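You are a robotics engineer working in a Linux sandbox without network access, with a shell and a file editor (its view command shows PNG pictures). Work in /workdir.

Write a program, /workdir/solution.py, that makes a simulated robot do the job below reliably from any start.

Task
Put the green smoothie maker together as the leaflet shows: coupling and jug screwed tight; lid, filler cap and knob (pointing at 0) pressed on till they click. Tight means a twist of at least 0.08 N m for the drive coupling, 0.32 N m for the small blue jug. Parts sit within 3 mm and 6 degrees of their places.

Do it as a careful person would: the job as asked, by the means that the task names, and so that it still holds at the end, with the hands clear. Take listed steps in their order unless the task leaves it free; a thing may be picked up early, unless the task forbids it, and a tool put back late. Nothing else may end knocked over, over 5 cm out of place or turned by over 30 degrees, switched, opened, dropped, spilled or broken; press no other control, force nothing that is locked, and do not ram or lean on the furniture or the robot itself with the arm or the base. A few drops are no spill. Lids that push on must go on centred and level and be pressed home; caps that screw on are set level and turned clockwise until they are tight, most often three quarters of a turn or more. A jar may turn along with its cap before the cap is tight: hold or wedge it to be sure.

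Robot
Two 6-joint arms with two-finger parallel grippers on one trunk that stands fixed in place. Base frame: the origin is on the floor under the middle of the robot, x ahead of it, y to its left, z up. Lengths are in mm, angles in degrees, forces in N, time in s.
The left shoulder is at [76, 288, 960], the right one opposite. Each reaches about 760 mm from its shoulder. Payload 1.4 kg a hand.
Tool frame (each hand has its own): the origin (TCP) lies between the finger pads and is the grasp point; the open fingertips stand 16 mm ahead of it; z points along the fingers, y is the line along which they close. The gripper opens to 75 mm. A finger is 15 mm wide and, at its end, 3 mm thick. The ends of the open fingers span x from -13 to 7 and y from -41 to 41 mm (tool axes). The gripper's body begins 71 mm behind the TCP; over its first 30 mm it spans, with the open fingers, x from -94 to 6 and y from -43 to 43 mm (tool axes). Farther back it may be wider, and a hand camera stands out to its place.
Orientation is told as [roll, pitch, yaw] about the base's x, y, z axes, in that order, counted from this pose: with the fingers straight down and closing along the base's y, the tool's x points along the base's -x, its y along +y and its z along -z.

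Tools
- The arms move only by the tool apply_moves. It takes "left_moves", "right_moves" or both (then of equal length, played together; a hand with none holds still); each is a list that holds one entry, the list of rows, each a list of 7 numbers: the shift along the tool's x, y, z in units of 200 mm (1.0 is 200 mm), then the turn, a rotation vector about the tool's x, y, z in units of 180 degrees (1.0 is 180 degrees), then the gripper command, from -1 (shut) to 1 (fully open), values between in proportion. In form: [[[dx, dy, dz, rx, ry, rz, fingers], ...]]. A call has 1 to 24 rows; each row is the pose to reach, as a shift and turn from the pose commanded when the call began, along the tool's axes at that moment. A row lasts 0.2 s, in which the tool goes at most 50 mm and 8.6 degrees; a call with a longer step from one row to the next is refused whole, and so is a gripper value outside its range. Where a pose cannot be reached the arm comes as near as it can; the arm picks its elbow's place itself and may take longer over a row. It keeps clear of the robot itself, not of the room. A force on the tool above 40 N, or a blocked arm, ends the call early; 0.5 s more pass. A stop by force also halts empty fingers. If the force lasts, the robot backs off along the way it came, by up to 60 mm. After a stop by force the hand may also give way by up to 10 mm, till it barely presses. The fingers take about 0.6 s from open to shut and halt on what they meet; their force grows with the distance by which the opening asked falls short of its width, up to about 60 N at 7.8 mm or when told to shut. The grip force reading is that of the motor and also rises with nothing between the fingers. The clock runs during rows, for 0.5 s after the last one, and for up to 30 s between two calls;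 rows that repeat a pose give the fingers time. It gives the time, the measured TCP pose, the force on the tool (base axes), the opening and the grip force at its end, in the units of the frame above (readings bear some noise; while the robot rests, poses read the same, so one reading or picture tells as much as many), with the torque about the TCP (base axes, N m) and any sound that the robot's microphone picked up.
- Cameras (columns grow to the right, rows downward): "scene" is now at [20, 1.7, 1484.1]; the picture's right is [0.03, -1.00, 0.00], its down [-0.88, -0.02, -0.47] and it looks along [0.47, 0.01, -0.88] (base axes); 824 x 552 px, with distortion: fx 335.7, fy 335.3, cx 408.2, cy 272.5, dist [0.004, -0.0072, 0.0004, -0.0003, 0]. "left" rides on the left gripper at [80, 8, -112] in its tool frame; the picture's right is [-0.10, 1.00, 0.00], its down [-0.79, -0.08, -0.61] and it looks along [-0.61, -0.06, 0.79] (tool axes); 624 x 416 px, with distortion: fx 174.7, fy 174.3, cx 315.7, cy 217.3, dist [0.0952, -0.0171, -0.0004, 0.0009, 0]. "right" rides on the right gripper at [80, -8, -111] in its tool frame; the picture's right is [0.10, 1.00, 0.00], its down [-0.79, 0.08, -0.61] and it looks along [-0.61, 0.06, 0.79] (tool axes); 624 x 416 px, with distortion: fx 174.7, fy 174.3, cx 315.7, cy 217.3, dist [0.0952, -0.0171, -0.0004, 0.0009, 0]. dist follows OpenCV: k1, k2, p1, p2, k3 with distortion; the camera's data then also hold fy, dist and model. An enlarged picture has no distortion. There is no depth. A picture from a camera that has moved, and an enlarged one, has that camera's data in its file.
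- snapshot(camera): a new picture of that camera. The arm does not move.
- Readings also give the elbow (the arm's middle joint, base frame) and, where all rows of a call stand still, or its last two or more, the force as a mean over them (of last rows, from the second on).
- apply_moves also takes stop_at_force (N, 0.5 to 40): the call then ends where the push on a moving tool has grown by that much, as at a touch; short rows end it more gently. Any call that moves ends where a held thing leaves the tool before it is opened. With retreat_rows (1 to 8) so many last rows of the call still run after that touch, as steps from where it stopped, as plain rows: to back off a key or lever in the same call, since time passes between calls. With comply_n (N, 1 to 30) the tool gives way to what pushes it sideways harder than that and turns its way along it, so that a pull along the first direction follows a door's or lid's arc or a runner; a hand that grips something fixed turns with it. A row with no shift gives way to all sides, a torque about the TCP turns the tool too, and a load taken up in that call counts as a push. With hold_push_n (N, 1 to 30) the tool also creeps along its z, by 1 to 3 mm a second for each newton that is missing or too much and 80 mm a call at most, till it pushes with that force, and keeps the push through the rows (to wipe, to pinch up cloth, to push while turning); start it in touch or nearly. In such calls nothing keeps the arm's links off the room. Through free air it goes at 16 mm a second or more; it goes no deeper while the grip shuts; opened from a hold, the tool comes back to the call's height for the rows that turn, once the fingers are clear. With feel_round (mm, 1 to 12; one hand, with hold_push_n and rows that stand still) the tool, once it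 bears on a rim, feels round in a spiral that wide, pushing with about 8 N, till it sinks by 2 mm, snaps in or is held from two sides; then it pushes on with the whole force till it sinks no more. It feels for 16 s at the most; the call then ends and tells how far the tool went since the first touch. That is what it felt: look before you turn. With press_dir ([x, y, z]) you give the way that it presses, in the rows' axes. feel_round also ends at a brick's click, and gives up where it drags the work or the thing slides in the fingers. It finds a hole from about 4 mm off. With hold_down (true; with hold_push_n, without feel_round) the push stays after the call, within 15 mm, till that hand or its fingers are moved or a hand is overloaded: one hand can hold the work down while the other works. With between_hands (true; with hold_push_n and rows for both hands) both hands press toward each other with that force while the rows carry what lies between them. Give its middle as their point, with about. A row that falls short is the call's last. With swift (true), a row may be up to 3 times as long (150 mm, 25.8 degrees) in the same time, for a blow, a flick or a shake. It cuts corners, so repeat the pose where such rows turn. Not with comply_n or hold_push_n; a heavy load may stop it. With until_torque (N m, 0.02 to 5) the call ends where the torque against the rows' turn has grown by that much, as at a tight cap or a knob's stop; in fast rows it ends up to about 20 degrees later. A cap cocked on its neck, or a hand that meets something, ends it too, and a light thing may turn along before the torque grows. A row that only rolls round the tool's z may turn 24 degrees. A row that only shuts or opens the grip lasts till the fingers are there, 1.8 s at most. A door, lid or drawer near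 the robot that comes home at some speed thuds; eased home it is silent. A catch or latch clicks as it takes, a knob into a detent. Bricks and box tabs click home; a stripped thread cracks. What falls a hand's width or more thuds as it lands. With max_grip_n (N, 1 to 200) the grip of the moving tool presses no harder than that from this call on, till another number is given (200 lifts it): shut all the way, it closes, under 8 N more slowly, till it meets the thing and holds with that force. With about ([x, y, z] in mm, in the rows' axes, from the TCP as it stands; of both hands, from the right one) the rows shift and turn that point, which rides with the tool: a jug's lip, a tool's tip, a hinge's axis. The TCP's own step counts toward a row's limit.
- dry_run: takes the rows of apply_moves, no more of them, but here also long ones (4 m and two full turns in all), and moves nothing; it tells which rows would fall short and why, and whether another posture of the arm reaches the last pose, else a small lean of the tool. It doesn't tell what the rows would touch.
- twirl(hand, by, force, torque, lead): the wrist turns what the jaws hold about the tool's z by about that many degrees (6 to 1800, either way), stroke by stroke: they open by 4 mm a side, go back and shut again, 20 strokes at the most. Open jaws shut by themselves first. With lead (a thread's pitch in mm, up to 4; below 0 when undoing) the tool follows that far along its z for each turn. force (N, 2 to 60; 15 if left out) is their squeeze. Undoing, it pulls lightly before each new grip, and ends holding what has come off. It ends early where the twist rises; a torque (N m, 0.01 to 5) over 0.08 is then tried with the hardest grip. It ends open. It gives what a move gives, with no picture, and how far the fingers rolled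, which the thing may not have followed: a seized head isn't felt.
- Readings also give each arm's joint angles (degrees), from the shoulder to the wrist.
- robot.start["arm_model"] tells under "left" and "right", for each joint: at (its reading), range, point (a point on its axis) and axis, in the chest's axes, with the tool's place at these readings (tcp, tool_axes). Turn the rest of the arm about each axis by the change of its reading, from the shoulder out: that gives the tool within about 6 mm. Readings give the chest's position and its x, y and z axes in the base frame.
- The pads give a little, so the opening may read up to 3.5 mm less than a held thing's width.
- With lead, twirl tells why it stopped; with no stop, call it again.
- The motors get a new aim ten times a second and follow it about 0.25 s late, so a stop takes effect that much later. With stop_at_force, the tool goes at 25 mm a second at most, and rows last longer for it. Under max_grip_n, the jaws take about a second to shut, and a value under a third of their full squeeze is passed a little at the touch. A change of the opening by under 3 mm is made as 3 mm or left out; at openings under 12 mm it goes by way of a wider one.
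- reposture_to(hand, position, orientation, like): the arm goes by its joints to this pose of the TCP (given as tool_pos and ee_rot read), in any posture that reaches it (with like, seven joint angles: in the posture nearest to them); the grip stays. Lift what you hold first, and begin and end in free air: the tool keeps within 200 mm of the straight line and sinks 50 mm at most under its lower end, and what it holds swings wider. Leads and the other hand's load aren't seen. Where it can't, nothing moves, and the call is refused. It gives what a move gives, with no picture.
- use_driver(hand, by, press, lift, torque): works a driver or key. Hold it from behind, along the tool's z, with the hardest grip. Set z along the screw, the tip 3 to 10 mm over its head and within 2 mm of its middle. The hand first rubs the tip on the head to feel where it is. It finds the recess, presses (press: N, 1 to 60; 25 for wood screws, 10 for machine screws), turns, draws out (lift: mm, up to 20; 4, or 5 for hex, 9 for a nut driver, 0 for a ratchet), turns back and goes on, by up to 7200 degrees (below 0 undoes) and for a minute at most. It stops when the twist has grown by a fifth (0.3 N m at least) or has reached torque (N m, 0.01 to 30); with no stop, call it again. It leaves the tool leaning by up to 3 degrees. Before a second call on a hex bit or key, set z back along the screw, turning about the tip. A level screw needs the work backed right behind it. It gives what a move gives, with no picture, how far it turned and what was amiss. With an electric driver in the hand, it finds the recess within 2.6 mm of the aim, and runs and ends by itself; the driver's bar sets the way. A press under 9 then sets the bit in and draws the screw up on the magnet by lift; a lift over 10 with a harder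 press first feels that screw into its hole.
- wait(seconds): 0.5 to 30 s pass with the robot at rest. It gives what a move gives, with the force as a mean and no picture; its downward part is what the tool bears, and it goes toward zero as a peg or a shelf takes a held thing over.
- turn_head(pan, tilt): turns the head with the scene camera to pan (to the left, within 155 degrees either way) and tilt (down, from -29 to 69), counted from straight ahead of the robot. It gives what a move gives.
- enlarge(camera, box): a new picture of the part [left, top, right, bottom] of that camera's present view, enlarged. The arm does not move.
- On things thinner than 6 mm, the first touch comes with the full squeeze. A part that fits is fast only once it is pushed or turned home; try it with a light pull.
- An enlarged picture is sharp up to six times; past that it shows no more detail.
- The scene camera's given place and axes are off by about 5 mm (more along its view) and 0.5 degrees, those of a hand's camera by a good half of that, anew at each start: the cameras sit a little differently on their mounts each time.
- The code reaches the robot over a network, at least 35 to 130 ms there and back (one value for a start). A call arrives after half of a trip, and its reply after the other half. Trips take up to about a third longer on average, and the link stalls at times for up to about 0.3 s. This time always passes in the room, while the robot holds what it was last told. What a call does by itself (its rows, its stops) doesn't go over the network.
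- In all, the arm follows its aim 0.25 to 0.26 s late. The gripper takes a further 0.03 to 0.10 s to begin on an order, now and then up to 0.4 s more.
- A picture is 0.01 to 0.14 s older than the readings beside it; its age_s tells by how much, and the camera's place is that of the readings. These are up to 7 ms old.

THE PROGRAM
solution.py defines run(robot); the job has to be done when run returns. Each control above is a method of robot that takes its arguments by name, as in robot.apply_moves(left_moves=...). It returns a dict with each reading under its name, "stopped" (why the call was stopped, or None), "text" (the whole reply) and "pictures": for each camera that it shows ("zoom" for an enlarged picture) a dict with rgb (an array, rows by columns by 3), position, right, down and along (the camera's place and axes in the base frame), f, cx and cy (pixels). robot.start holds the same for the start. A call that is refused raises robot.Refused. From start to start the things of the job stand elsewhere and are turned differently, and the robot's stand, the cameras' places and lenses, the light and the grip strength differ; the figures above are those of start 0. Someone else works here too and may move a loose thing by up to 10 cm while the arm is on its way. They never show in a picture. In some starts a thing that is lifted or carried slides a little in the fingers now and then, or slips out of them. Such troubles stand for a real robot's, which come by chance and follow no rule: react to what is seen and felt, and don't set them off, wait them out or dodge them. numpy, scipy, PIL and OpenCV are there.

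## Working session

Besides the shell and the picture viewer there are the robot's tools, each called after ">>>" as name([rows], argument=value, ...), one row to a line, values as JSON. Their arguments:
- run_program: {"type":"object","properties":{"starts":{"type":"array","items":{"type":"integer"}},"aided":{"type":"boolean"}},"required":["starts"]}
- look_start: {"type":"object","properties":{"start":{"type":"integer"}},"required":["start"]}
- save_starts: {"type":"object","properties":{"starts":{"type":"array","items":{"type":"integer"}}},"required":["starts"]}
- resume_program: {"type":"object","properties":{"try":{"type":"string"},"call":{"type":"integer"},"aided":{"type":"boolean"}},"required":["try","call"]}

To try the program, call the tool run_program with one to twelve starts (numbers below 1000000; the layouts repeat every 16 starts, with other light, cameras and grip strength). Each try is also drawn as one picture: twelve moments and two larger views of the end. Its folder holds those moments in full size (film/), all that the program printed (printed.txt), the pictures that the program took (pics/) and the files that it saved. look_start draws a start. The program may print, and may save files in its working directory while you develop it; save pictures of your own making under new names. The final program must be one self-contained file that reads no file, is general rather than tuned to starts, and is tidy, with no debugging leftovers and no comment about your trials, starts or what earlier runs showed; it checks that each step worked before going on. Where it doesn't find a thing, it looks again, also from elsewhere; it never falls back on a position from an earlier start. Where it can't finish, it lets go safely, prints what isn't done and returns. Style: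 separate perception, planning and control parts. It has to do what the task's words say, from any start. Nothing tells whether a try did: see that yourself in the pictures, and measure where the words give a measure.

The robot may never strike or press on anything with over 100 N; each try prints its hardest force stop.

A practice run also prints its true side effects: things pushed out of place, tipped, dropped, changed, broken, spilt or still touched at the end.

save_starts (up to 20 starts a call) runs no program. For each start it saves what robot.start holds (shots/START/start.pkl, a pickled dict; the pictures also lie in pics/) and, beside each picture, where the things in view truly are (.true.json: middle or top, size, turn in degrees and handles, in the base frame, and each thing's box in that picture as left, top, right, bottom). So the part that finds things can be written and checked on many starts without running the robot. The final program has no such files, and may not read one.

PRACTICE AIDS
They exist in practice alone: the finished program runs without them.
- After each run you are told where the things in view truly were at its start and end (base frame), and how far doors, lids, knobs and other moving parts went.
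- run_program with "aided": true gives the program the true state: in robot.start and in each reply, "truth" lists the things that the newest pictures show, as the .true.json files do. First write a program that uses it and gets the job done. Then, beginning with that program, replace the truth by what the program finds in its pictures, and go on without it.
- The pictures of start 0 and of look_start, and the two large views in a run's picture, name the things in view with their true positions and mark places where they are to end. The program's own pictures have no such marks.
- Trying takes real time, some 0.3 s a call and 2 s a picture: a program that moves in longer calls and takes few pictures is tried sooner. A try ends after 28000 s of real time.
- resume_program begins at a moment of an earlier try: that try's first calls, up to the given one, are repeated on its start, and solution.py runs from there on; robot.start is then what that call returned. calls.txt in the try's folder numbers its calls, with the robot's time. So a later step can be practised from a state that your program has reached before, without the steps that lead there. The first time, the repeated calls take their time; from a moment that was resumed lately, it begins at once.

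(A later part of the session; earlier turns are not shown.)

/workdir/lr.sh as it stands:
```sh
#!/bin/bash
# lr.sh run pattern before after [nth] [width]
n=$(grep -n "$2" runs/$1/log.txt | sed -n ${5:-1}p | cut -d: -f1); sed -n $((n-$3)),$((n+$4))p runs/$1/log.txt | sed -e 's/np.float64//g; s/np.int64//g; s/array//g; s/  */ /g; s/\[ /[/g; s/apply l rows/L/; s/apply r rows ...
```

>>> run_program(starts=[272,274,259,265,271,264,269,260,261,262,263,266], aided=true)

```text
start 272: the program ran to its end; ended at 873 s after 779 calls; force stops 0; side effects: none; picture: runs/058_start272/film.png
truly, at the start (base frame, mm): green motor base middle [425.0, -21.0, 792.0], turned -56.0 degrees; jug foot middle [306.0, 281.0, 760.0], turned 83.0 degrees; sealing ring middle [352.0, 182.0, 754.0], turned -45.0 degrees; speed knob middle [183.0, 162.0, 753.0], turned -115.0 degrees; drive coupling middle [285.0, 115.0, 750.0], turned -45.0 degrees; small blue jug middle [730.0, -208.0, 819.0], turned 144.0 degrees; small black lid middle [569.0, -201.0, 759.0], turned -36.0 degrees; yellow filler cap middle [685.0, -318.0, 758.0], turned -36.0 degrees; baking tray middle [282.0, 197.0, 746.0], turned -45.0 degrees; leaflet middle [632.0, 345.0, 873.0], turned -34.0 degrees
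truly, at the end (base frame, mm): green motor base middle [419.0, -23.0, 792.0], turned -59.0 degrees; jug foot middle [449.0, -5.0, 848.0], turned 121.0 degrees; sealing ring middle [448.0, -5.0, 854.0], turned -115.0 degrees; speed knob middle [368.0, -54.0, 783.0], turned -60.0 degrees; drive coupling middle [449.0, -5.0, 838.0], turned -51.0 degrees; small blue jug middle [438.0, 14.0, 931.0], turned -59.0 degrees; small black lid middle [449.0, -5.0, 1011.0], turned -12.0 degrees; yellow filler cap middle [449.0, -5.0, 1032.0], turned -1.0 degrees; baking tray middle [284.0, 195.0, 746.0], turned -45.0 degrees
The smoothie maker is put together.

start 274: the program ran to its end; ended at 860 s after 775 calls; force stops 0; side effects: none; picture: runs/058_start274/film.png
truly, at the start (base frame, mm): green motor base middle [458.0, 6.0, 792.0], turned 139.0 degrees; jug foot middle [295.0, 265.0, 760.0], turned 131.0 degrees; sealing ring middle [351.0, 162.0, 754.0], turned -42.0 degrees; speed knob middle [210.0, 117.0, 753.0], turned -124.0 degrees; drive coupling middle [287.0, 92.0, 750.0], turned -42.0 degrees; small blue jug middle [703.0, -198.0, 819.0], turned 136.0 degrees; small black lid middle [544.0, -168.0, 759.0], turned -44.0 degrees; yellow filler cap middle [643.0, -300.0, 758.0], turned -44.0 degrees; baking tray middle [280.0, 173.0, 746.0], turned -42.0 degrees; leaflet middle [554.0, 343.0, 873.0], turned -60.0 degrees
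truly, at the end (base frame, mm): green motor base middle [458.0, 6.0, 792.0], turned 138.0 degrees; jug foot middle [435.0, -20.0, 848.0], turned 138.0 degrees; sealing ring middle [435.0, -19.0, 854.0], turned -112.0 degrees; speed knob middle [497.0, 50.0, 783.0], turned 140.0 degrees; drive coupling middle [435.0, -20.0, 838.0], turned -23.0 degrees; small blue jug middle [451.0, -34.0, 931.0], turned 137.0 degrees; small black lid middle [435.0, -20.0, 1011.0], turned -25.0 degrees; yellow filler cap middle [435.0, -20.0, 1032.0], turned -9.0 degrees; baking tray middle [280.0, 173.0, 746.0], turned -42.0 degrees; leaflet middle [554.0, 343.0, 873.0], turned -60.0 degrees
The smoothie maker is put together.

start 259: the program ran to its end; ended at 848 s after 757 calls; force stops 0; side effects: none; picture: runs/058_start259/film.png
truly, at the start (base frame, mm): green motor base middle [411.0, -28.0, 792.0], turned 132.0 degrees; jug foot middle [279.0, 299.0, 760.0], turned 128.0 degrees; sealing ring middle [355.0, 177.0, 754.0], turned -43.0 degrees; speed knob middle [220.0, 129.0, 753.0], turned -93.0 degrees; drive coupling middle [290.0, 108.0, 750.0], turned -43.0 degrees; small blue jug middle [730.0, -171.0, 819.0], turned 140.0 degrees; small black lid middle [569.0, -155.0, 759.0], turned -40.0 degrees; yellow filler cap middle [679.0, -278.0, 758.0], turned -40.0 degrees; baking tray middle [284.0, 190.0, 746.0], turned -43.0 degrees; leaflet middle [562.0, 325.0, 873.0], turned -47.0 degrees; baking tray middle [658.0, -170.0, 746.0], turned -40.0 degrees
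truly, at the end (base frame, mm): green motor base middle [411.0, -28.0, 792.0], turned 132.0 degrees; jug foot middle [383.0, -50.0, 848.0], turned 131.0 degrees; sealing ring middle [383.0, -50.0, 854.0], turned -122.0 degrees; speed knob middle [454.0, 11.0, 783.0], turned 132.0 degrees; drive coupling middle [384.0, -51.0, 838.0], turned -43.0 degrees; small blue jug middle [397.0, -66.0, 931.0], turned 131.0 degrees; small black lid middle [383.0, -50.0, 1011.0], turned -19.0 degrees; yellow filler cap middle [383.0, -50.0, 1033.0], turned -5.0 degrees; baking tray middle [284.0, 190.0, 746.0], turned -43.0 degrees; leaflet middle [562.0, 325.0, 873.0], turned -47.0 degrees
knob: the knob is not where it was
The smoothie maker is put together.

start 265: the program ran to its end; ended at 824 s after 762 calls; force stops 0; side effects: none; picture: runs/058_start265/film.png
truly, at the start (base frame, mm): green motor base middle [582.0, -69.0, 792.0], turned 95.0 degrees; jug foot middle [598.0, 254.0, 760.0], turned -40.0 degrees; sealing ring middle [552.0, 120.0, 754.0], turned -96.0 degrees; speed knob middle [455.0, 320.0, 753.0], turned -125.0 degrees; drive coupling middle [457.0, 130.0, 750.0], turned -96.0 degrees; small blue jug middle [617.0, -389.0, 819.0], turned 104.0 degrees; small black lid middle [497.0, -280.0, 759.0], turned -76.0 degrees; yellow filler cap middle [512.0, -444.0, 758.0], turned -76.0 degrees; baking tray middle [559.0, -345.0, 746.0], turned -76.0 degrees; baking tray middle [518.0, 184.0, 746.0], turned -96.0 degrees
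truly, at the end (base frame, mm): green motor base middle [455.0, -72.0, 792.0], turned 117.0 degrees; jug foot middle [422.0, -88.0, 848.0], turned -63.0 degrees; sealing ring middle [422.0, -88.0, 854.0], turned -129.0 degrees; speed knob middle [507.0, -46.0, 783.0], turned 117.0 degrees; drive coupling middle [423.0, -88.0, 838.0], turned -126.0 degrees; small blue jug middle [431.0, -107.0, 931.0], turned 115.0 degrees; small black lid middle [422.0, -88.0, 1011.0], turned -45.0 degrees; yellow filler cap middle [422.0, -88.0, 1032.0], turned -26.0 degrees; baking tray middle [559.0, -345.0, 746.0], turned -76.0 degrees
The smoothie maker is put together.

start 271: the program ran to its end; ended at 511 s after 678 calls; force stops 0; side effects: none; picture: runs/058_start271/film.png
truly, at the start (base frame, mm): green motor base middle [418.0, -31.0, 792.0], turned -59.0 degrees; jug foot middle [290.0, 300.0, 760.0], turned 148.0 degrees; sealing ring middle [352.0, 182.0, 754.0], turned -45.0 degrees; speed knob middle [231.0, 175.0, 753.0], turned -96.0 degrees; drive coupling middle [285.0, 115.0, 750.0], turned -45.0 degrees; small blue jug middle [765.0, -201.0, 819.0], turned 116.0 degrees; small black lid middle [625.0, -121.0, 759.0], turned -64.0 degrees; yellow filler cap middle [675.0, -278.0, 758.0], turned -64.0 degrees; baking tray middle [281.0, 197.0, 746.0], turned -45.0 degrees; leaflet middle [525.0, 404.0, 873.0], turned -45.0 degrees
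truly, at the end (base frame, mm): green motor base middle [418.0, -31.0, 792.0], turned -59.0 degrees; jug foot middle [290.0, 300.0, 760.0], turned 148.0 degrees; sealing ring middle [352.0, 182.0, 754.0], turned -45.0 degrees; speed knob middle [364.0, -67.0, 789.0], turned -56.0 degrees; drive coupling middle [285.0, 115.0, 750.0], turned -45.0 degrees; small blue jug middle [765.0, -201.0, 819.0], turned 116.0 degrees; small black lid middle [625.0, -121.0, 759.0], turned -64.0 degrees; yellow filler cap middle [675.0, -278.0, 758.0], turned -64.0 degrees; leaflet middle [525.0, 404.0, 873.0], turned -45.0 degrees; baking tray middle [281.0, 197.0, 746.0], turned -45.0 degrees
knob: the knob does not sit right
knob: the knob does not sit right
knob: the knob does not sit right
knob: the knob does not sit right
knob: the knob does not sit right
knob: the knob does not sit right
knob: the knob does not sit right
knob: the knob does not sit right
Not done: knob, coupling, foot, ring, jug, lid, cap

start 264: the program ran to its end; ended at 869 s after 700 calls; force stops 0; side effects: none; picture: runs/058_start264/film.png
truly, at the start (base frame, mm): green motor base middle [542.0, 43.0, 792.0], turned -83.0 degrees; jug foot middle [578.0, 350.0, 760.0], turned -70.0 degrees; sealing ring middle [578.0, 230.0, 754.0], turned -90.0 degrees; speed knob middle [489.0, 318.0, 753.0], turned 73.0 degrees; drive coupling middle [483.0, 230.0, 750.0], turned -90.0 degrees; small blue jug middle [612.0, -314.0, 819.0], turned 82.0 degrees; small black lid middle [542.0, -168.0, 759.0], turned -98.0 degrees; yellow filler cap middle [494.0, -326.0, 758.0], turned -98.0 degrees; baking tray middle [575.0, -252.0, 746.0], turned -98.0 degrees; baking tray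 middle [538.0, 290.0, 746.0], turned -90.0 degrees
truly, at the end (base frame, mm): green motor base middle [473.0, -10.0, 792.0], turned -84.0 degrees; jug foot middle [508.0, -7.0, 848.0], turned -85.0 degrees; sealing ring middle [508.0, -8.0, 854.0], turned -112.0 degrees; speed knob middle [414.0, -16.0, 783.0], turned -84.0 degrees; small blue jug middle [507.0, 14.0, 931.0], turned -86.0 degrees; small black lid middle [508.0, -7.0, 1011.0], turned -78.0 degrees; yellow filler cap middle [508.0, -7.0, 1032.0], turned -64.0 degrees; baking tray middle [538.0, 290.0, 746.0], turned -90.0 degrees
The smoothie maker is put together.

start 269: the program ran to its end; ended at 1078 s after 900 calls; force stops 0; side effects: none; picture: runs/058_start269/film.png
truly, at the start (base frame, mm): green motor base middle [584.0, 47.0, 792.0], turned -86.0 degrees; jug foot middle [568.0, 349.0, 760.0], turned -73.0 degrees; sealing ring middle [562.0, 229.0, 754.0], turned -93.0 degrees; speed knob middle [432.0, 347.0, 753.0], turned 133.0 degrees; drive coupling middle [467.0, 234.0, 750.0], turned -93.0 degrees; small blue jug middle [609.0, -277.0, 819.0], turned 86.0 degrees; small black lid middle [528.0, -137.0, 759.0], turned -94.0 degrees; yellow filler cap middle [493.0, -298.0, 758.0], turned -94.0 degrees; baking tray middle [525.0, 291.0, 746.0], turned -93.0 degrees; baking tray middle [568.0, -217.0, 746.0], turned -94.0 degrees
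truly, at the end (base frame, mm): green motor base middle [482.0, 1.0, 792.0], turned -89.0 degrees; jug foot middle [518.0, 1.0, 848.0], turned -89.0 degrees; sealing ring middle [518.0, 2.0, 854.0], turned -117.0 degrees; speed knob middle [424.0, -1.0, 783.0], turned -87.0 degrees; drive coupling middle [518.0, 2.0, 838.0], turned -118.0 degrees; small blue jug middle [518.0, 23.0, 931.0], turned -90.0 degrees; small black lid middle [518.0, 1.0, 1011.0], turned -72.0 degrees; yellow filler cap middle [518.0, 1.0, 1032.0], turned -59.0 degrees; baking tray middle [525.0, 292.0, 746.0], turned -93.0 degrees
jug: the base is not where it was
jug: the base is not where it was
jug: the base is not where it was
jug: the base is not where it was
The smoothie maker is put together.

start 260: the program ran to its end; ended at 920 s after 797 calls; force stops 0; side effects: none; picture: runs/058_start260/film.png
truly, at the start (base frame, mm): green motor base middle [499.0, -116.0, 792.0], turned -96.0 degrees; jug foot middle [518.0, 157.0, 760.0], turned 171.0 degrees; sealing ring middle [546.0, 71.0, 754.0], turned -88.0 degrees; speed knob middle [444.0, 247.0, 753.0], turned -107.0 degrees; drive coupling middle [451.0, 67.0, 750.0], turned -88.0 degrees; small blue jug middle [601.0, -466.0, 819.0], turned 95.0 degrees; small black lid middle [499.0, -340.0, 759.0], turned -85.0 degrees; yellow filler cap middle [489.0, -505.0, 758.0], turned -85.0 degrees; baking tray middle [504.0, 129.0, 746.0], turned -88.0 degrees
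truly, at the end (base frame, mm): green motor base middle [489.0, -81.0, 792.0], turned -94.0 degrees; jug foot middle [524.0, -85.0, 848.0], turned 86.0 degrees; sealing ring middle [524.0, -85.0, 854.0], turned -120.0 degrees; speed knob middle [431.0, -78.0, 783.0], turned -93.0 degrees; drive coupling middle [524.0, -84.0, 838.0], turned -95.0 degrees; small blue jug middle [525.0, -64.0, 931.0], turned -93.0 degrees; small black lid middle [524.0, -85.0, 1011.0], turned -55.0 degrees; yellow filler cap middle [524.0, -85.0, 1032.0], turned -35.0 degrees; baking tray middle [551.0, -414.0, 746.0], turned -85.0 degrees
coupling: the fingers do not get down to the coupling
The smoothie maker is put together.

start 261: the program ran to its end; ended at 962 s after 945 calls; force stops 0; side effects: none; picture: runs/058_start261/film.png
truly, at the start (base frame, mm): green motor base middle [481.0, -99.0, 792.0], turned -88.0 degrees; jug foot middle [617.0, 226.0, 760.0], turned 60.0 degrees; sealing ring middle [578.0, 80.0, 754.0], turned -90.0 degrees; speed knob middle [512.0, 155.0, 753.0], turned 109.0 degrees; drive coupling middle [483.0, 80.0, 750.0], turned -90.0 degrees; small blue jug middle [564.0, -461.0, 819.0], turned 92.0 degrees; small black lid middle [470.0, -330.0, 759.0], turned -88.0 degrees; yellow filler cap middle [450.0, -494.0, 758.0], turned -88.0 degrees; baking tray middle [517.0, -406.0, 746.0], turned -88.0 degrees
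truly, at the end (base frame, mm): green motor base middle [481.0, -95.0, 792.0], turned -92.0 degrees; jug foot middle [516.0, -97.0, 848.0], turned 88.0 degrees; sealing ring middle [515.0, -97.0, 854.0], turned -114.0 degrees; speed knob middle [422.0, -92.0, 783.0], turned -92.0 degrees; drive coupling middle [516.0, -96.0, 838.0], turned -105.0 degrees; small blue jug middle [515.0, -76.0, 931.0], turned -88.0 degrees; small black lid middle [516.0, -97.0, 1011.0], turned -57.0 degrees; yellow filler cap middle [516.0, -97.0, 1033.0], turned -38.0 degrees; baking tray middle [517.0, -406.0, 746.0], turned -88.0 degrees
The smoothie maker is put together.

start 262: the program ran to its end; ended at 751 s after 655 calls; force stops 0; side effects: none; picture: runs/058_start262/film.png
truly, at the start (base frame, mm): green motor base middle [512.0, -16.0, 792.0], turned -74.0 degrees; jug foot middle [569.0, 348.0, 760.0], turned 132.0 degrees; sealing ring middle [528.0, 180.0, 754.0], turned -90.0 degrees; speed knob middle [423.0, 336.0, 753.0], turned 1.0 degrees; drive coupling middle [433.0, 180.0, 750.0], turned -90.0 degrees; small blue jug middle [498.0, -355.0, 819.0], turned 90.0 degrees; small black lid middle [408.0, -221.0, 759.0], turned -90.0 degrees; yellow filler cap middle [383.0, -384.0, 758.0], turned -90.0 degrees; baking tray middle [488.0, 240.0, 746.0], turned -90.0 degrees; baking tray middle [453.0, -299.0, 746.0], turned -90.0 degrees
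truly, at the end (base frame, mm): green motor base middle [426.0, -45.0, 792.0], turned -74.0 degrees; jug foot middle [460.0, -34.0, 848.0], turned 106.0 degrees; sealing ring middle [461.0, -34.0, 854.0], turned -134.0 degrees; speed knob middle [370.0, -61.0, 783.0], turned -73.0 degrees; drive coupling middle [460.0, -35.0, 838.0], turned -102.0 degrees; small blue jug middle [454.0, -13.0, 931.0], turned -74.0 degrees; small black lid middle [460.0, -34.0, 1011.0], turned -66.0 degrees; yellow filler cap middle [460.0, -34.0, 1032.0], turned -40.0 degrees; baking tray middle [453.0, -299.0, 746.0], turned -90.0 degrees; baking tray middle [491.0, 240.0, 746.0], turned -90.0 degrees
knob: the base is not where it was
The smoothie maker is put together.

start 263: the program ran to its end; ended at 841 s after 758 calls; force stops 0; side effects: none; picture: runs/058_start263/film.png
truly, at the start (base frame, mm): green motor base middle [528.0, -18.0, 792.0], turned -97.0 degrees; jug foot middle [542.0, 311.0, 760.0], turned 28.0 degrees; sealing ring middle [574.0, 174.0, 754.0], turned -88.0 degrees; speed knob middle [438.0, 225.0, 753.0], turned 137.0 degrees; drive coupling middle [479.0, 171.0, 750.0], turned -88.0 degrees; small blue jug middle [570.0, -326.0, 819.0], turned 91.0 degrees; small black lid middle [477.0, -194.0, 759.0], turned -89.0 degrees; yellow filler cap middle [455.0, -357.0, 758.0], turned -89.0 degrees; baking tray middle [533.0, 232.0, 746.0], turned -88.0 degrees; baking tray middle [524.0, -271.0, 746.0], turned -89.0 degrees
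truly, at the end (base frame, mm): green motor base middle [484.0, -43.0, 792.0], turned -105.0 degrees; jug foot middle [517.0, -53.0, 848.0], turned 75.0 degrees; sealing ring middle [516.0, -53.0, 854.0], turned -105.0 degrees; speed knob middle [427.0, -28.0, 783.0], turned -104.0 degrees; drive coupling middle [518.0, -52.0, 838.0], turned -103.0 degrees; small blue jug middle [523.0, -32.0, 931.0], turned -106.0 degrees; small black lid middle [517.0, -53.0, 1011.0], turned -64.0 degrees; yellow filler cap middle [517.0, -53.0, 1032.0], turned -49.0 degrees; baking tray middle [524.0, -271.0, 746.0], turned -89.0 degrees; baking tray middle [533.0, 232.0, 746.0], turned -88.0 degrees
knob: the base is not where it was
The smoothie maker is put together.

start 266: the program ran to its end; ended at 778 s after 697 calls; force stops 0; side effects: none; picture: runs/058_start266/film.png
truly, at the start (base frame, mm): green motor base middle [505.0, -4.0, 792.0], turned -85.0 degrees; jug foot middle [559.0, 310.0, 760.0], turned -172.0 degrees; sealing ring middle [528.0, 180.0, 754.0], turned -90.0 degrees; speed knob middle [421.0, 314.0, 753.0], turned -131.0 degrees; drive coupling middle [433.0, 180.0, 750.0], turned -90.0 degrees; small blue jug middle [568.0, -336.0, 819.0], turned 93.0 degrees; small black lid middle [472.0, -205.0, 759.0], turned -87.0 degrees; yellow filler cap middle [454.0, -369.0, 758.0], turned -87.0 degrees; baking tray middle [520.0, -281.0, 746.0], turned -87.0 degrees; baking tray middle [488.0, 240.0, 746.0], turned -90.0 degrees
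truly, at the end (base frame, mm): green motor base middle [424.0, 1.0, 792.0], turned -91.0 degrees; jug foot middle [459.0, -1.0, 848.0], turned 88.0 degrees; sealing ring middle [459.0, 0.0, 854.0], turned -116.0 degrees; speed knob middle [365.0, 2.0, 783.0], turned -91.0 degrees; drive coupling middle [459.0, 0.0, 838.0], turned -105.0 degrees; small blue jug middle [460.0, 21.0, 931.0], turned -92.0 degrees; small black lid middle [459.0, -1.0, 1011.0], turned -65.0 degrees; yellow filler cap middle [459.0, -1.0, 1032.0], turned -43.0 degrees; baking tray middle [489.0, 240.0, 746.0], turned -90.0 degrees; baking tray middle [520.0, -281.0, 746.0], turned -87.0 degrees
The smoothie maker is put together.
```

```bash
cd /workdir && grep -n "TROUBLE\|DONE" runs/058_start271/log.txt | head -20; ./lr.sh 058_start271 "TROUBLE knob" 60 50 1 230
```

```text
165:TROUBLE knob the knob does not sit right
235:TROUBLE knob the knob does not sit right
303:TROUBLE knob the knob does not sit right
374:TROUBLE knob the knob does not sit right
445:TROUBLE knob the knob does not sit right
518:TROUBLE knob the knob does not sit right
589:TROUBLE knob the knob does not sit right
656:TROUBLE knob the knob does not sit right
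held knob [285.9 219.7 771.2] yaw 37.9 tilt 0.2 q 0.93 moved [-0.1 0.5 0.3] true knob [288. 223. 771.] yaw 39.0 tilt 0
 #91 t123.1 L 24 p[370.7 14.7 862.5] F[-2.5 2.5 -0.3] w30.4/55 
 #92 t125.3 L 8 p[366.7 -63.9 882.5] F[-0.9 1.3 0.3] w30.4/55 
look base [450.9 -16.8 741.5] yaw -148.6 tilt 0.3 q 0.97 moved [-6. -6.4 1.5] true base [448.4 -12.7 740. ] yaw -149.0 tilt 0
held knob [375.9 -59.3 861.1] yaw 120.1 tilt 0.3 q 0.90 moved [-0.2 -0.1 0.1] true knob [373. -56. 860.] yaw 122.0 tilt 0
 #95 t127.0 L 4 p[361.7 -71.1 828.6] F[0.7 0.8 -1.6] w30.4/55 
look base [448.3 -16.7 742.7] yaw -148.3 tilt 0.4 q 0.90 moved [-2.6 0.1 1.2] true base [448.4 -12.7 740. ] yaw -149.0 tilt 0
held knob [370.2 -65.5 807.2] yaw 121.8 tilt 0.7 q 0.95 moved [-0.2 0. 0.1] true knob [368. -62. 805.] yaw 123.0 tilt 1
 #98 t128.3 L 2 p[359.7 -71.6 815. ] F[0.8 -0.5 0.2] w30.4/55 
look base [447.8 -16.6 743. ] yaw -148.3 tilt 0.4 q 0.89 moved [-0.5 0. 0.3] true base [448.4 -12.7 740. ] yaw -149.0 tilt 0
gauge knob est [0.1 0.4 16.5] yaw -0.0 tilt 0.4 | true [-0.9 -0.9 17.5] ] yaw 123.0 tilt 1
line [-3.4 -0.4 0. ] high 8.4 [1 0 1 1 0]
 #100 t129.2 L 1 p[359.8 -70.6 810.6] F[-0.2 1. 0.1] w30.4/55 
line [-2.8 0.5 0. ] high 3.9 [0 0 1 1 0]
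 #101 t130.0 L 1 p[362. -71.9 811.3] F[0.4 -0.4 -0.7] w30.4/55 
line [-0.4 0. 0. ] high 4.2 [0 0 1 0 0]
 #102 t130.8 L 1 p[361.6 -72.3 811.2] F[-0.1 1. -0.6] w30.4/55 
line [-0.3 0.1 0. ] high 4.1 [0 0 0 0 0]
 #103 t131.9 L 3 p[361.5 -71.5 805.5] F[-0.3 0.4 1.1] w30.4/55 
 #104 t132.7 L 1 p[361.4 -71.6 805.4] F[-0.3 0.8 1.6] w30.4/55 
 #105 t133.4 L 1 p[361.5 -71.5 805.3] F[-0.5 1.1 2.1] w30.4/55 
 #106 t134.2 L 1 p[361.2 -71.8 805.2] F[0.3 -0.7 3.5] w30.4/55 
 #107 t135.0 L 1 p[361.3 -71.4 805.1] F[-1.9 1. 2.1] w30.4/55 
held knob [368.1 -66.5 784. ] yaw 121.9 tilt 1.3 q 0.93 moved [-0. 0. 0.] true knob [367. -63. 782.] yaw 123.0 tilt 2
look base [447. -16. 742.9] yaw -148.2 tilt 0.7 q 0.83 moved [-0.8 0.7 -0.1] true base [448.4 -12.7 740. ] yaw -149.0 tilt 0
gauge knob est [0.8 -0.7 6.8] yaw 0.1 tilt 0.9 | true [-0.9 -1.9 7.5] ] yaw 123.0 tilt 2
 #110 t136.5 L 3 p[361.3 -71.5 805.2] F[-1.4 1. 3.2] w30.4/54 
 #111 t137.3 L 1 p[361. -71.7 805.1] F[-1.5 1.8 2.1] w30.4/54 
held knob [368.1 -66.5 784. ] yaw 121.7 tilt 1.4 q 0.95 moved [0. -0. -0.] true knob [367. -63. 782.] yaw 123.0 tilt 2
look base [446.9 -15.9 742.9] yaw -148.2 tilt 0.7 q 0.83 moved [-0.1 0.1 0. ] true base [448.4 -12.7 740. ] yaw -149.0 tilt 0
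gauge knob est [0.9 -0.7 6.7] yaw -0.1 tilt 1.0 | true [-0.9 -1.9 7.5] ] yaw 123.0 tilt 2
 #114 t139.1 L 3 p[359.2 -72.4 803.5] F[-1.5 0.7 9. ] w30.4/55 
press 8 [365. -67.9 782.6] yaw 121.3 tilt 1.7 knob [367. -63. 782.] yaw 123.0 tilt 2 base [448.4 -12.7 740. ] yaw -149.0 tilt 0
 #115 t140.0 L 2 p[358.8 -72.1 802.6] F[0.8 -0.3 12.5] w30.4/55 
press 12 [364.5 -67.6 781.7] yaw 121.4 tilt 1.9 knob [367. -63. 782.] yaw 123.0 tilt 2 base [448.4 -12.7 740. ] yaw -149.0 tilt 0
 #116 t141.0 L 2 p[359. -71.1 801.7] F[-0.8 -0.3 17.5] w30.4/55 
press 16 [364.7 -66.6 780.8] yaw 121.3 tilt 2.0 knob [367. -63. 782.] yaw 123.0 tilt 2 base [448.4 -12.7 740. ] yaw -149.0 tilt 0
 #117 t142.0 L 2 p[356.6 -70.1 799.3] F[0.2 -0.9 21.8] w30.4/55 
press 20 [362.2 -65.4 778.5] yaw 121.2 tilt 2.4 knob [367. -63. 782.] yaw 123.0 tilt 2 base [448.4 -12.7 740. ] yaw -149.0 tilt 0
 #118 t142.9 L 2 p[356.3 -69.1 798. ] F[-0.3 -0.2 25.6] w30.4/55 
press 24 [361.8 -64.3 777.2] yaw 121.2 tilt 2.7 knob [367. -63. 782.] yaw 123.0 tilt 2 base [448.4 -12.7 740. ] yaw -149.0 tilt 0
 #119 t143.9 L 2 p[354.9 -68.2 793.1] F[-1. -1.9 29.5] w30.4/55 
press 28 [360.3 -63.2 772.5] yaw 121.1 tilt 3.2 knob [367. -63. 782.] yaw 123.0 tilt 2 base [448.4 -12.7 740. ] yaw -149.0 tilt 0
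 #120 t145.2 L 2 p[361.5 -73.2 804.7] F[0. -0.3 4.2] w30.4/55 stopped in row 2 (left hand): the arm was blocked; the commanded pose is now the measured one
 #121 t146.0 repos {'hand': 'left', 'position': [361.5, -73.2, 804.7], 'orientation': [-3.1, -24.0, 20.6], 'like': [53.9, 47.6, 0.0, 77.3, 45.1, 112.1, 71.8]} l rows 0 p[361.9 -73.4 806. ] F[1. -1.1 1.8] w30.4/56 
 #122 t146.8 L 1 p[361.5 -71.5 805.4] F[-1.5 0.7 -0.2] w30.4/56 
 #123 t147.5 L 1 p[361.2 -73. 807.5] F[1.1 -0.4 0.1] w30.4/55 
 #124 t148.5 L 1 p[360.9 -73.1 807.4] F[0.9 0. 0.3] w44.4/0 
 #125 t149.7 L 3 p[360.5 -72.7 833.4] F[0.5 -0.5 -1. ] w44.4/0 
look base [447.8 -17.5 744. ] yaw -148.3 tilt 0.5 q 0.92 moved [0.9 -1.6 1.1] true base [448.4 -12.7 740. ] yaw -149.0 tilt 0
look knob [374.9 -70.9 776.7] yaw 154.8 tilt 1.0 q 0.43 moved [6.8 -3.9 -2.1] true knob [364. -67. 771.] yaw 124.0 tilt 31
examine knob None knob [364. -67. 771.] yaw 124.0 tilt 31 base [448.4 -12.7 740. ] yaw -149.0 tilt 0
 #128 t154.4 L 18 p[325.7 -26.3 886.8] F[1.5 -1.6 -0.9] w75.2/0 
look base [450.4 -16.2 742.9] yaw -148.2 tilt 0.3 q 0.92 moved [2.7 1.3 -0.1] true base [448.4 -12.7 740. ] yaw -149.0 tilt 0
look knob [371.3 -73.5 777.2] yaw 165.8 tilt 0.5 q 0.30 moved [0.8 -8. -0.3] true knob [364. -67. 771.] yaw 124.0 tilt 31
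examine knob None knob [364. -67. 771.] yaw 124.0 tilt 31 base [448.4 -12.7 740. ] yaw -149.0 tilt 0
 #131 t157.7 L 11 p[310.1 -58.3 846.4] F[-0.3 1.3 -0.4] w75.2/0 
look base [448.8 -16.2 742.6] yaw -148.3 tilt 0.4 q 0.76 moved [-1.6 -0. -0.3] true base [448.4 -12.7 740. ] yaw -149.0 tilt 0
look knob [354.7 -69.7 775.2] yaw 5.2 tilt 4.1 q 0.34 moved [-14.4 -4.1 -2.5] true knob [364. -67. 771.] yaw 124.0 tilt 31
examine knob None knob [364. -67. 771.] yaw 124.0 tilt 31 base [448.4 -12.7 740. ] yaw -149.0 tilt 0
TROUBLE knob the knob does not sit right
 #134 t164.3 L 24 p[228.9 434.7 1001.7] F[1.5 0.2 1.4] w75.2/0 
 #135 t165.1 repos {'hand': 'left', 'position': [228.9, 434.7, 1001.7], 'orientation': [-0.4, -2.3, 5.8], 'like': [-34.1, -5.4, 0.0, 104.5, 79.1, 88.6, -28.3]} l rows 0 p[229.2 434.9 1001.6] F[0.6 0. -0.2] w75.2/0 
 #136 t165.8 repos {'hand': 'right', 'position': [231.2, -418.3, 1001.8], 'orientation': [2.8, 3.0, 2.7], 'like': [-28.9, -2.3, 0.0, 102.5, 83.8, 89.2, -31.6]} r rows 0 p[231.9 -419.1 1004.4] F[0.2 -0.1 0.7] w75.2/0 
 #137 t166.9 turn_ {'pan': 0, 'tilt': 57} 
find base [448.8 -16.2] [456.9 -10.5 740. ] yaw -148.6 tilt 0.1 q 0.94 true base [448.4 -12.7 740. ] yaw -149.0 tilt 0
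find jug [767.8 -180. ] [767.7 -180. 744.6] yaw -62.9 tilt 0.5 q 0.88 true jug [755.6 -181.7 744. ] yaw -64.0 tilt 0
find lid [633.9 -118.3] [633.9 -118.3 745. ] yaw -0.0 tilt 0.4 q 0.90 true lid [625. -121. 744.] yaw -64.0 tilt 0
find cap [686. -276.6] [686. -276.6 743.1] yaw -1.1 tilt 0.1 q 0.97 true cap [675. -278. 744.] yaw -64.0 tilt 0
find ring [360.1 184.8] [360.1 184.8 754.2] yaw -0.0 tilt 0.3 q 0.93 true ring [352. 182. 752.] yaw -45.0 tilt 0
lanes ring [(45, 15)]
find foot [299. 303.3] [299. 303.3 743.7] yaw -31.5 tilt 0.2 q 0.90 true foot [290. 300. 744.] yaw 148.0 tilt 0
find coupling [292.8 117.6] [292.8 117.6 745.3] yaw -0.0 tilt 0.1 q 0.88 true coupling [285. 115. 744.] yaw -45.0 tilt 0
find knob [557. 498.] [538.2 478.3 743.9] yaw 7.4 tilt 0.1 q 0.35 true knob [364. -67. 771.] yaw 124.0 tilt 31
find knob [455. 558.] [457.4 560.5 743.8] yaw -141.0 tilt 0.1 q 0.56 true knob [364. -67. 771.] yaw 124.0 tilt 31
find knob [386. -66.] [390.7 -69.6 743.9] yaw 147.2 tilt 0.0 q 0.50 true knob [364. -67. 771.] yaw 124.0 tilt 31
find knob [701. 315.] [701.5 297.8 744. ] yaw 0.4 tilt 0.1 q 0.00 true knob [364. -67. 771.] yaw 124.0 tilt 31
find knob [740. 492.] [690. 514.2 744.1] yaw 0.4 tilt 0.1 q 0.00 true knob [364. -67. 771.] yaw 124.0 tilt 31
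find knob [479. 567.] [456.6 563.2 743.7] yaw -116.5 tilt 0.0 q 0.52 true knob [364. -67. 771.] yaw 124.0 tilt 31
find knob [626. 399.] [581.6 419.7 743.7] yaw 0.3 tilt 0.1 q 0.00 true knob [364. -67. 771.] yaw 124.0 tilt 31
find knob [830. 396.] [867.2 420.8 744.3] yaw -2.6 tilt 0.1 q 0.00 true knob [364. -67. 771.] yaw 124.0 tilt 31
 #157 t175.5 L 15 p[280.2 189.1 933.7] F[-0.7 1.6 -0.1] w75.2/0 
find knob [611. 540.] [655.8 573.7 743.1] yaw 3.3 tilt 0.2 q 0.00 true knob [364. -67. 771.] yaw 124.0 tilt 31
find knob [329. 159.] [347.9 174.7 743.6] yaw 3.5 tilt 0.0 q 0.00 true knob [364. -67. 771.] yaw 124.0 tilt 31
find knob [320. 189.] [349.2 187.3 743.8] yaw -4.0 tilt 0.0 q 0.00 true knob [364. -67. 771.] yaw 124.0 tilt 31
find knob [371. -102.] [376.6 -104.2 744.3] yaw 150.7 tilt 0.0 q 0.27 true knob [364. -67. 771.] yaw 124.0 tilt 31
 #163 t178.5 L 9 p[361.6 342.8 965.5] F[0.7 0.3 -0.5] w75.2/0 
find knob [443. 543.] [441.5 553.8 743.9] yaw -57.2 tilt 0.1 q 0.47 true knob [364. -67. 771.] yaw 124.0 tilt 31
find knob [479. 555.] [441.5 553.8 743.8] yaw -57.5 tilt 0.1 q 0.46 true knob [364. -67. 771.] yaw 124.0 tilt 31
find knob [377. -171.] [359.3 -152.2 744.1] yaw 2.0 tilt 0.0 q 0.00 true knob [364. -67. 771.] yaw 124.0 tilt 31
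find knob [326. 201.] [355.2 188. 743.3] yaw -20.7 tilt 0.0 q 0.00 true knob [364. -67. 771.] yaw 124.0 tilt 31
find knob [362. -105.] [351.3 -57.9 744.1] yaw -67.5 tilt 0.0 q 0.00 true knob [364. -67. 771.] yaw 124.0 tilt 31
find knob [653. 345.] [676.6 353.8 744. ] yaw 1.5 tilt 0.0 q 0.00 true knob [364. -67. 771.] yaw 124.0 tilt 31
find knob [737. 240.] [800.5 235. 744.2] yaw -0.9 tilt 0.0 q 0.00 true knob [364. -67. 771.] yaw 124.0 tilt 31
find knob [428. -243.] [397.4 -178.1 744. ] yaw 0.6 tilt 0.1 q 0.00 true knob [364. -67. 771.] yaw 124.0 tilt 31
 #173 t182.4 L 11 p[413.4 87.2 1003.5] F[-2.2 2. -0.7] w75.2/0 
find knob [365. -84.] [373.4 -85. 744.2] yaw 163.2 tilt 0.0 q 0.32 true knob [364. -67. 771.] yaw 124.0 tilt 31
find knob [545. 567.] [525.6 529.2 743.9] yaw 2.5 tilt 0.0 q 0.00 true knob [364. -67. 771.] yaw 124.0 tilt 31
find knob [446. -471.] [469.4 -486.2 742.9] yaw 6.6 tilt 0.0 q 0.00 true knob [364. -67. 771.] yaw 124.0 tilt 31
find knob [629. 441.] [652.6 471.3 743.2] yaw -3.9 tilt 0.1 q 0.00 true knob [364. -67. 771.] yaw 124.0 tilt 31
find knob [719. 333.] [771.1 370.1 741.8] yaw 9.8 tilt 0.2 q 0.00 true knob [364. -67. 771.] yaw 124.0 tilt 31
 #180 t185.6 L 9 p[517. 303.4 983.3] F[2. -0.8 0.4] w75.2/0 
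find knob [515. 486.] [499. 458.9 743.8] yaw 73.6 tilt 0.0 q 0.00 true knob [364. -67. 771.] yaw 124.0 tilt 31
find knob [800. 465.] [800.4 476.9 743.3] yaw -40.5 tilt 0.1 q 0.38 true knob [364. -67. 771.] yaw 124.0 tilt 31
find knob [605. 363.] [580.6 370.9 744.7] yaw 3.2 tilt 0.0 q 0.00 true knob [364. -67. 771.] yaw 124.0 tilt 31
find knob [701. 255.] [746.4 257.1 744. ] yaw 0.1 tilt 0.0 q 0.00 true knob [364. -67. 771.] yaw 124.0 tilt 31
 #186 t190.1 L 16 p[227.8 436.3 1001.5] F[-0.1 0.3 1. ] w75.2/0 
 #187 t193.4 R 14 p[285.9 -194.4 939. ] F[-2.1 -1. -0.5] w75.2/0 
find knob [371. -45.] [358.4 -52.1 743.5] yaw 23.4 tilt 0.1 q 0.00 true knob [364. -67. 771.] yaw 124.0 tilt 31
find knob [323. 159.] [348.9 192.4 743.3] yaw 117.6 tilt 0.1 q 0.00 true knob [364. -67. 771.] yaw 124.0 tilt 31
find knob [425. -303.] [423.1 -325.1 745.1] yaw -2.8 tilt 0.1 q 0.00 true knob [364. -67. 771.] yaw 124.0 tilt 31
```

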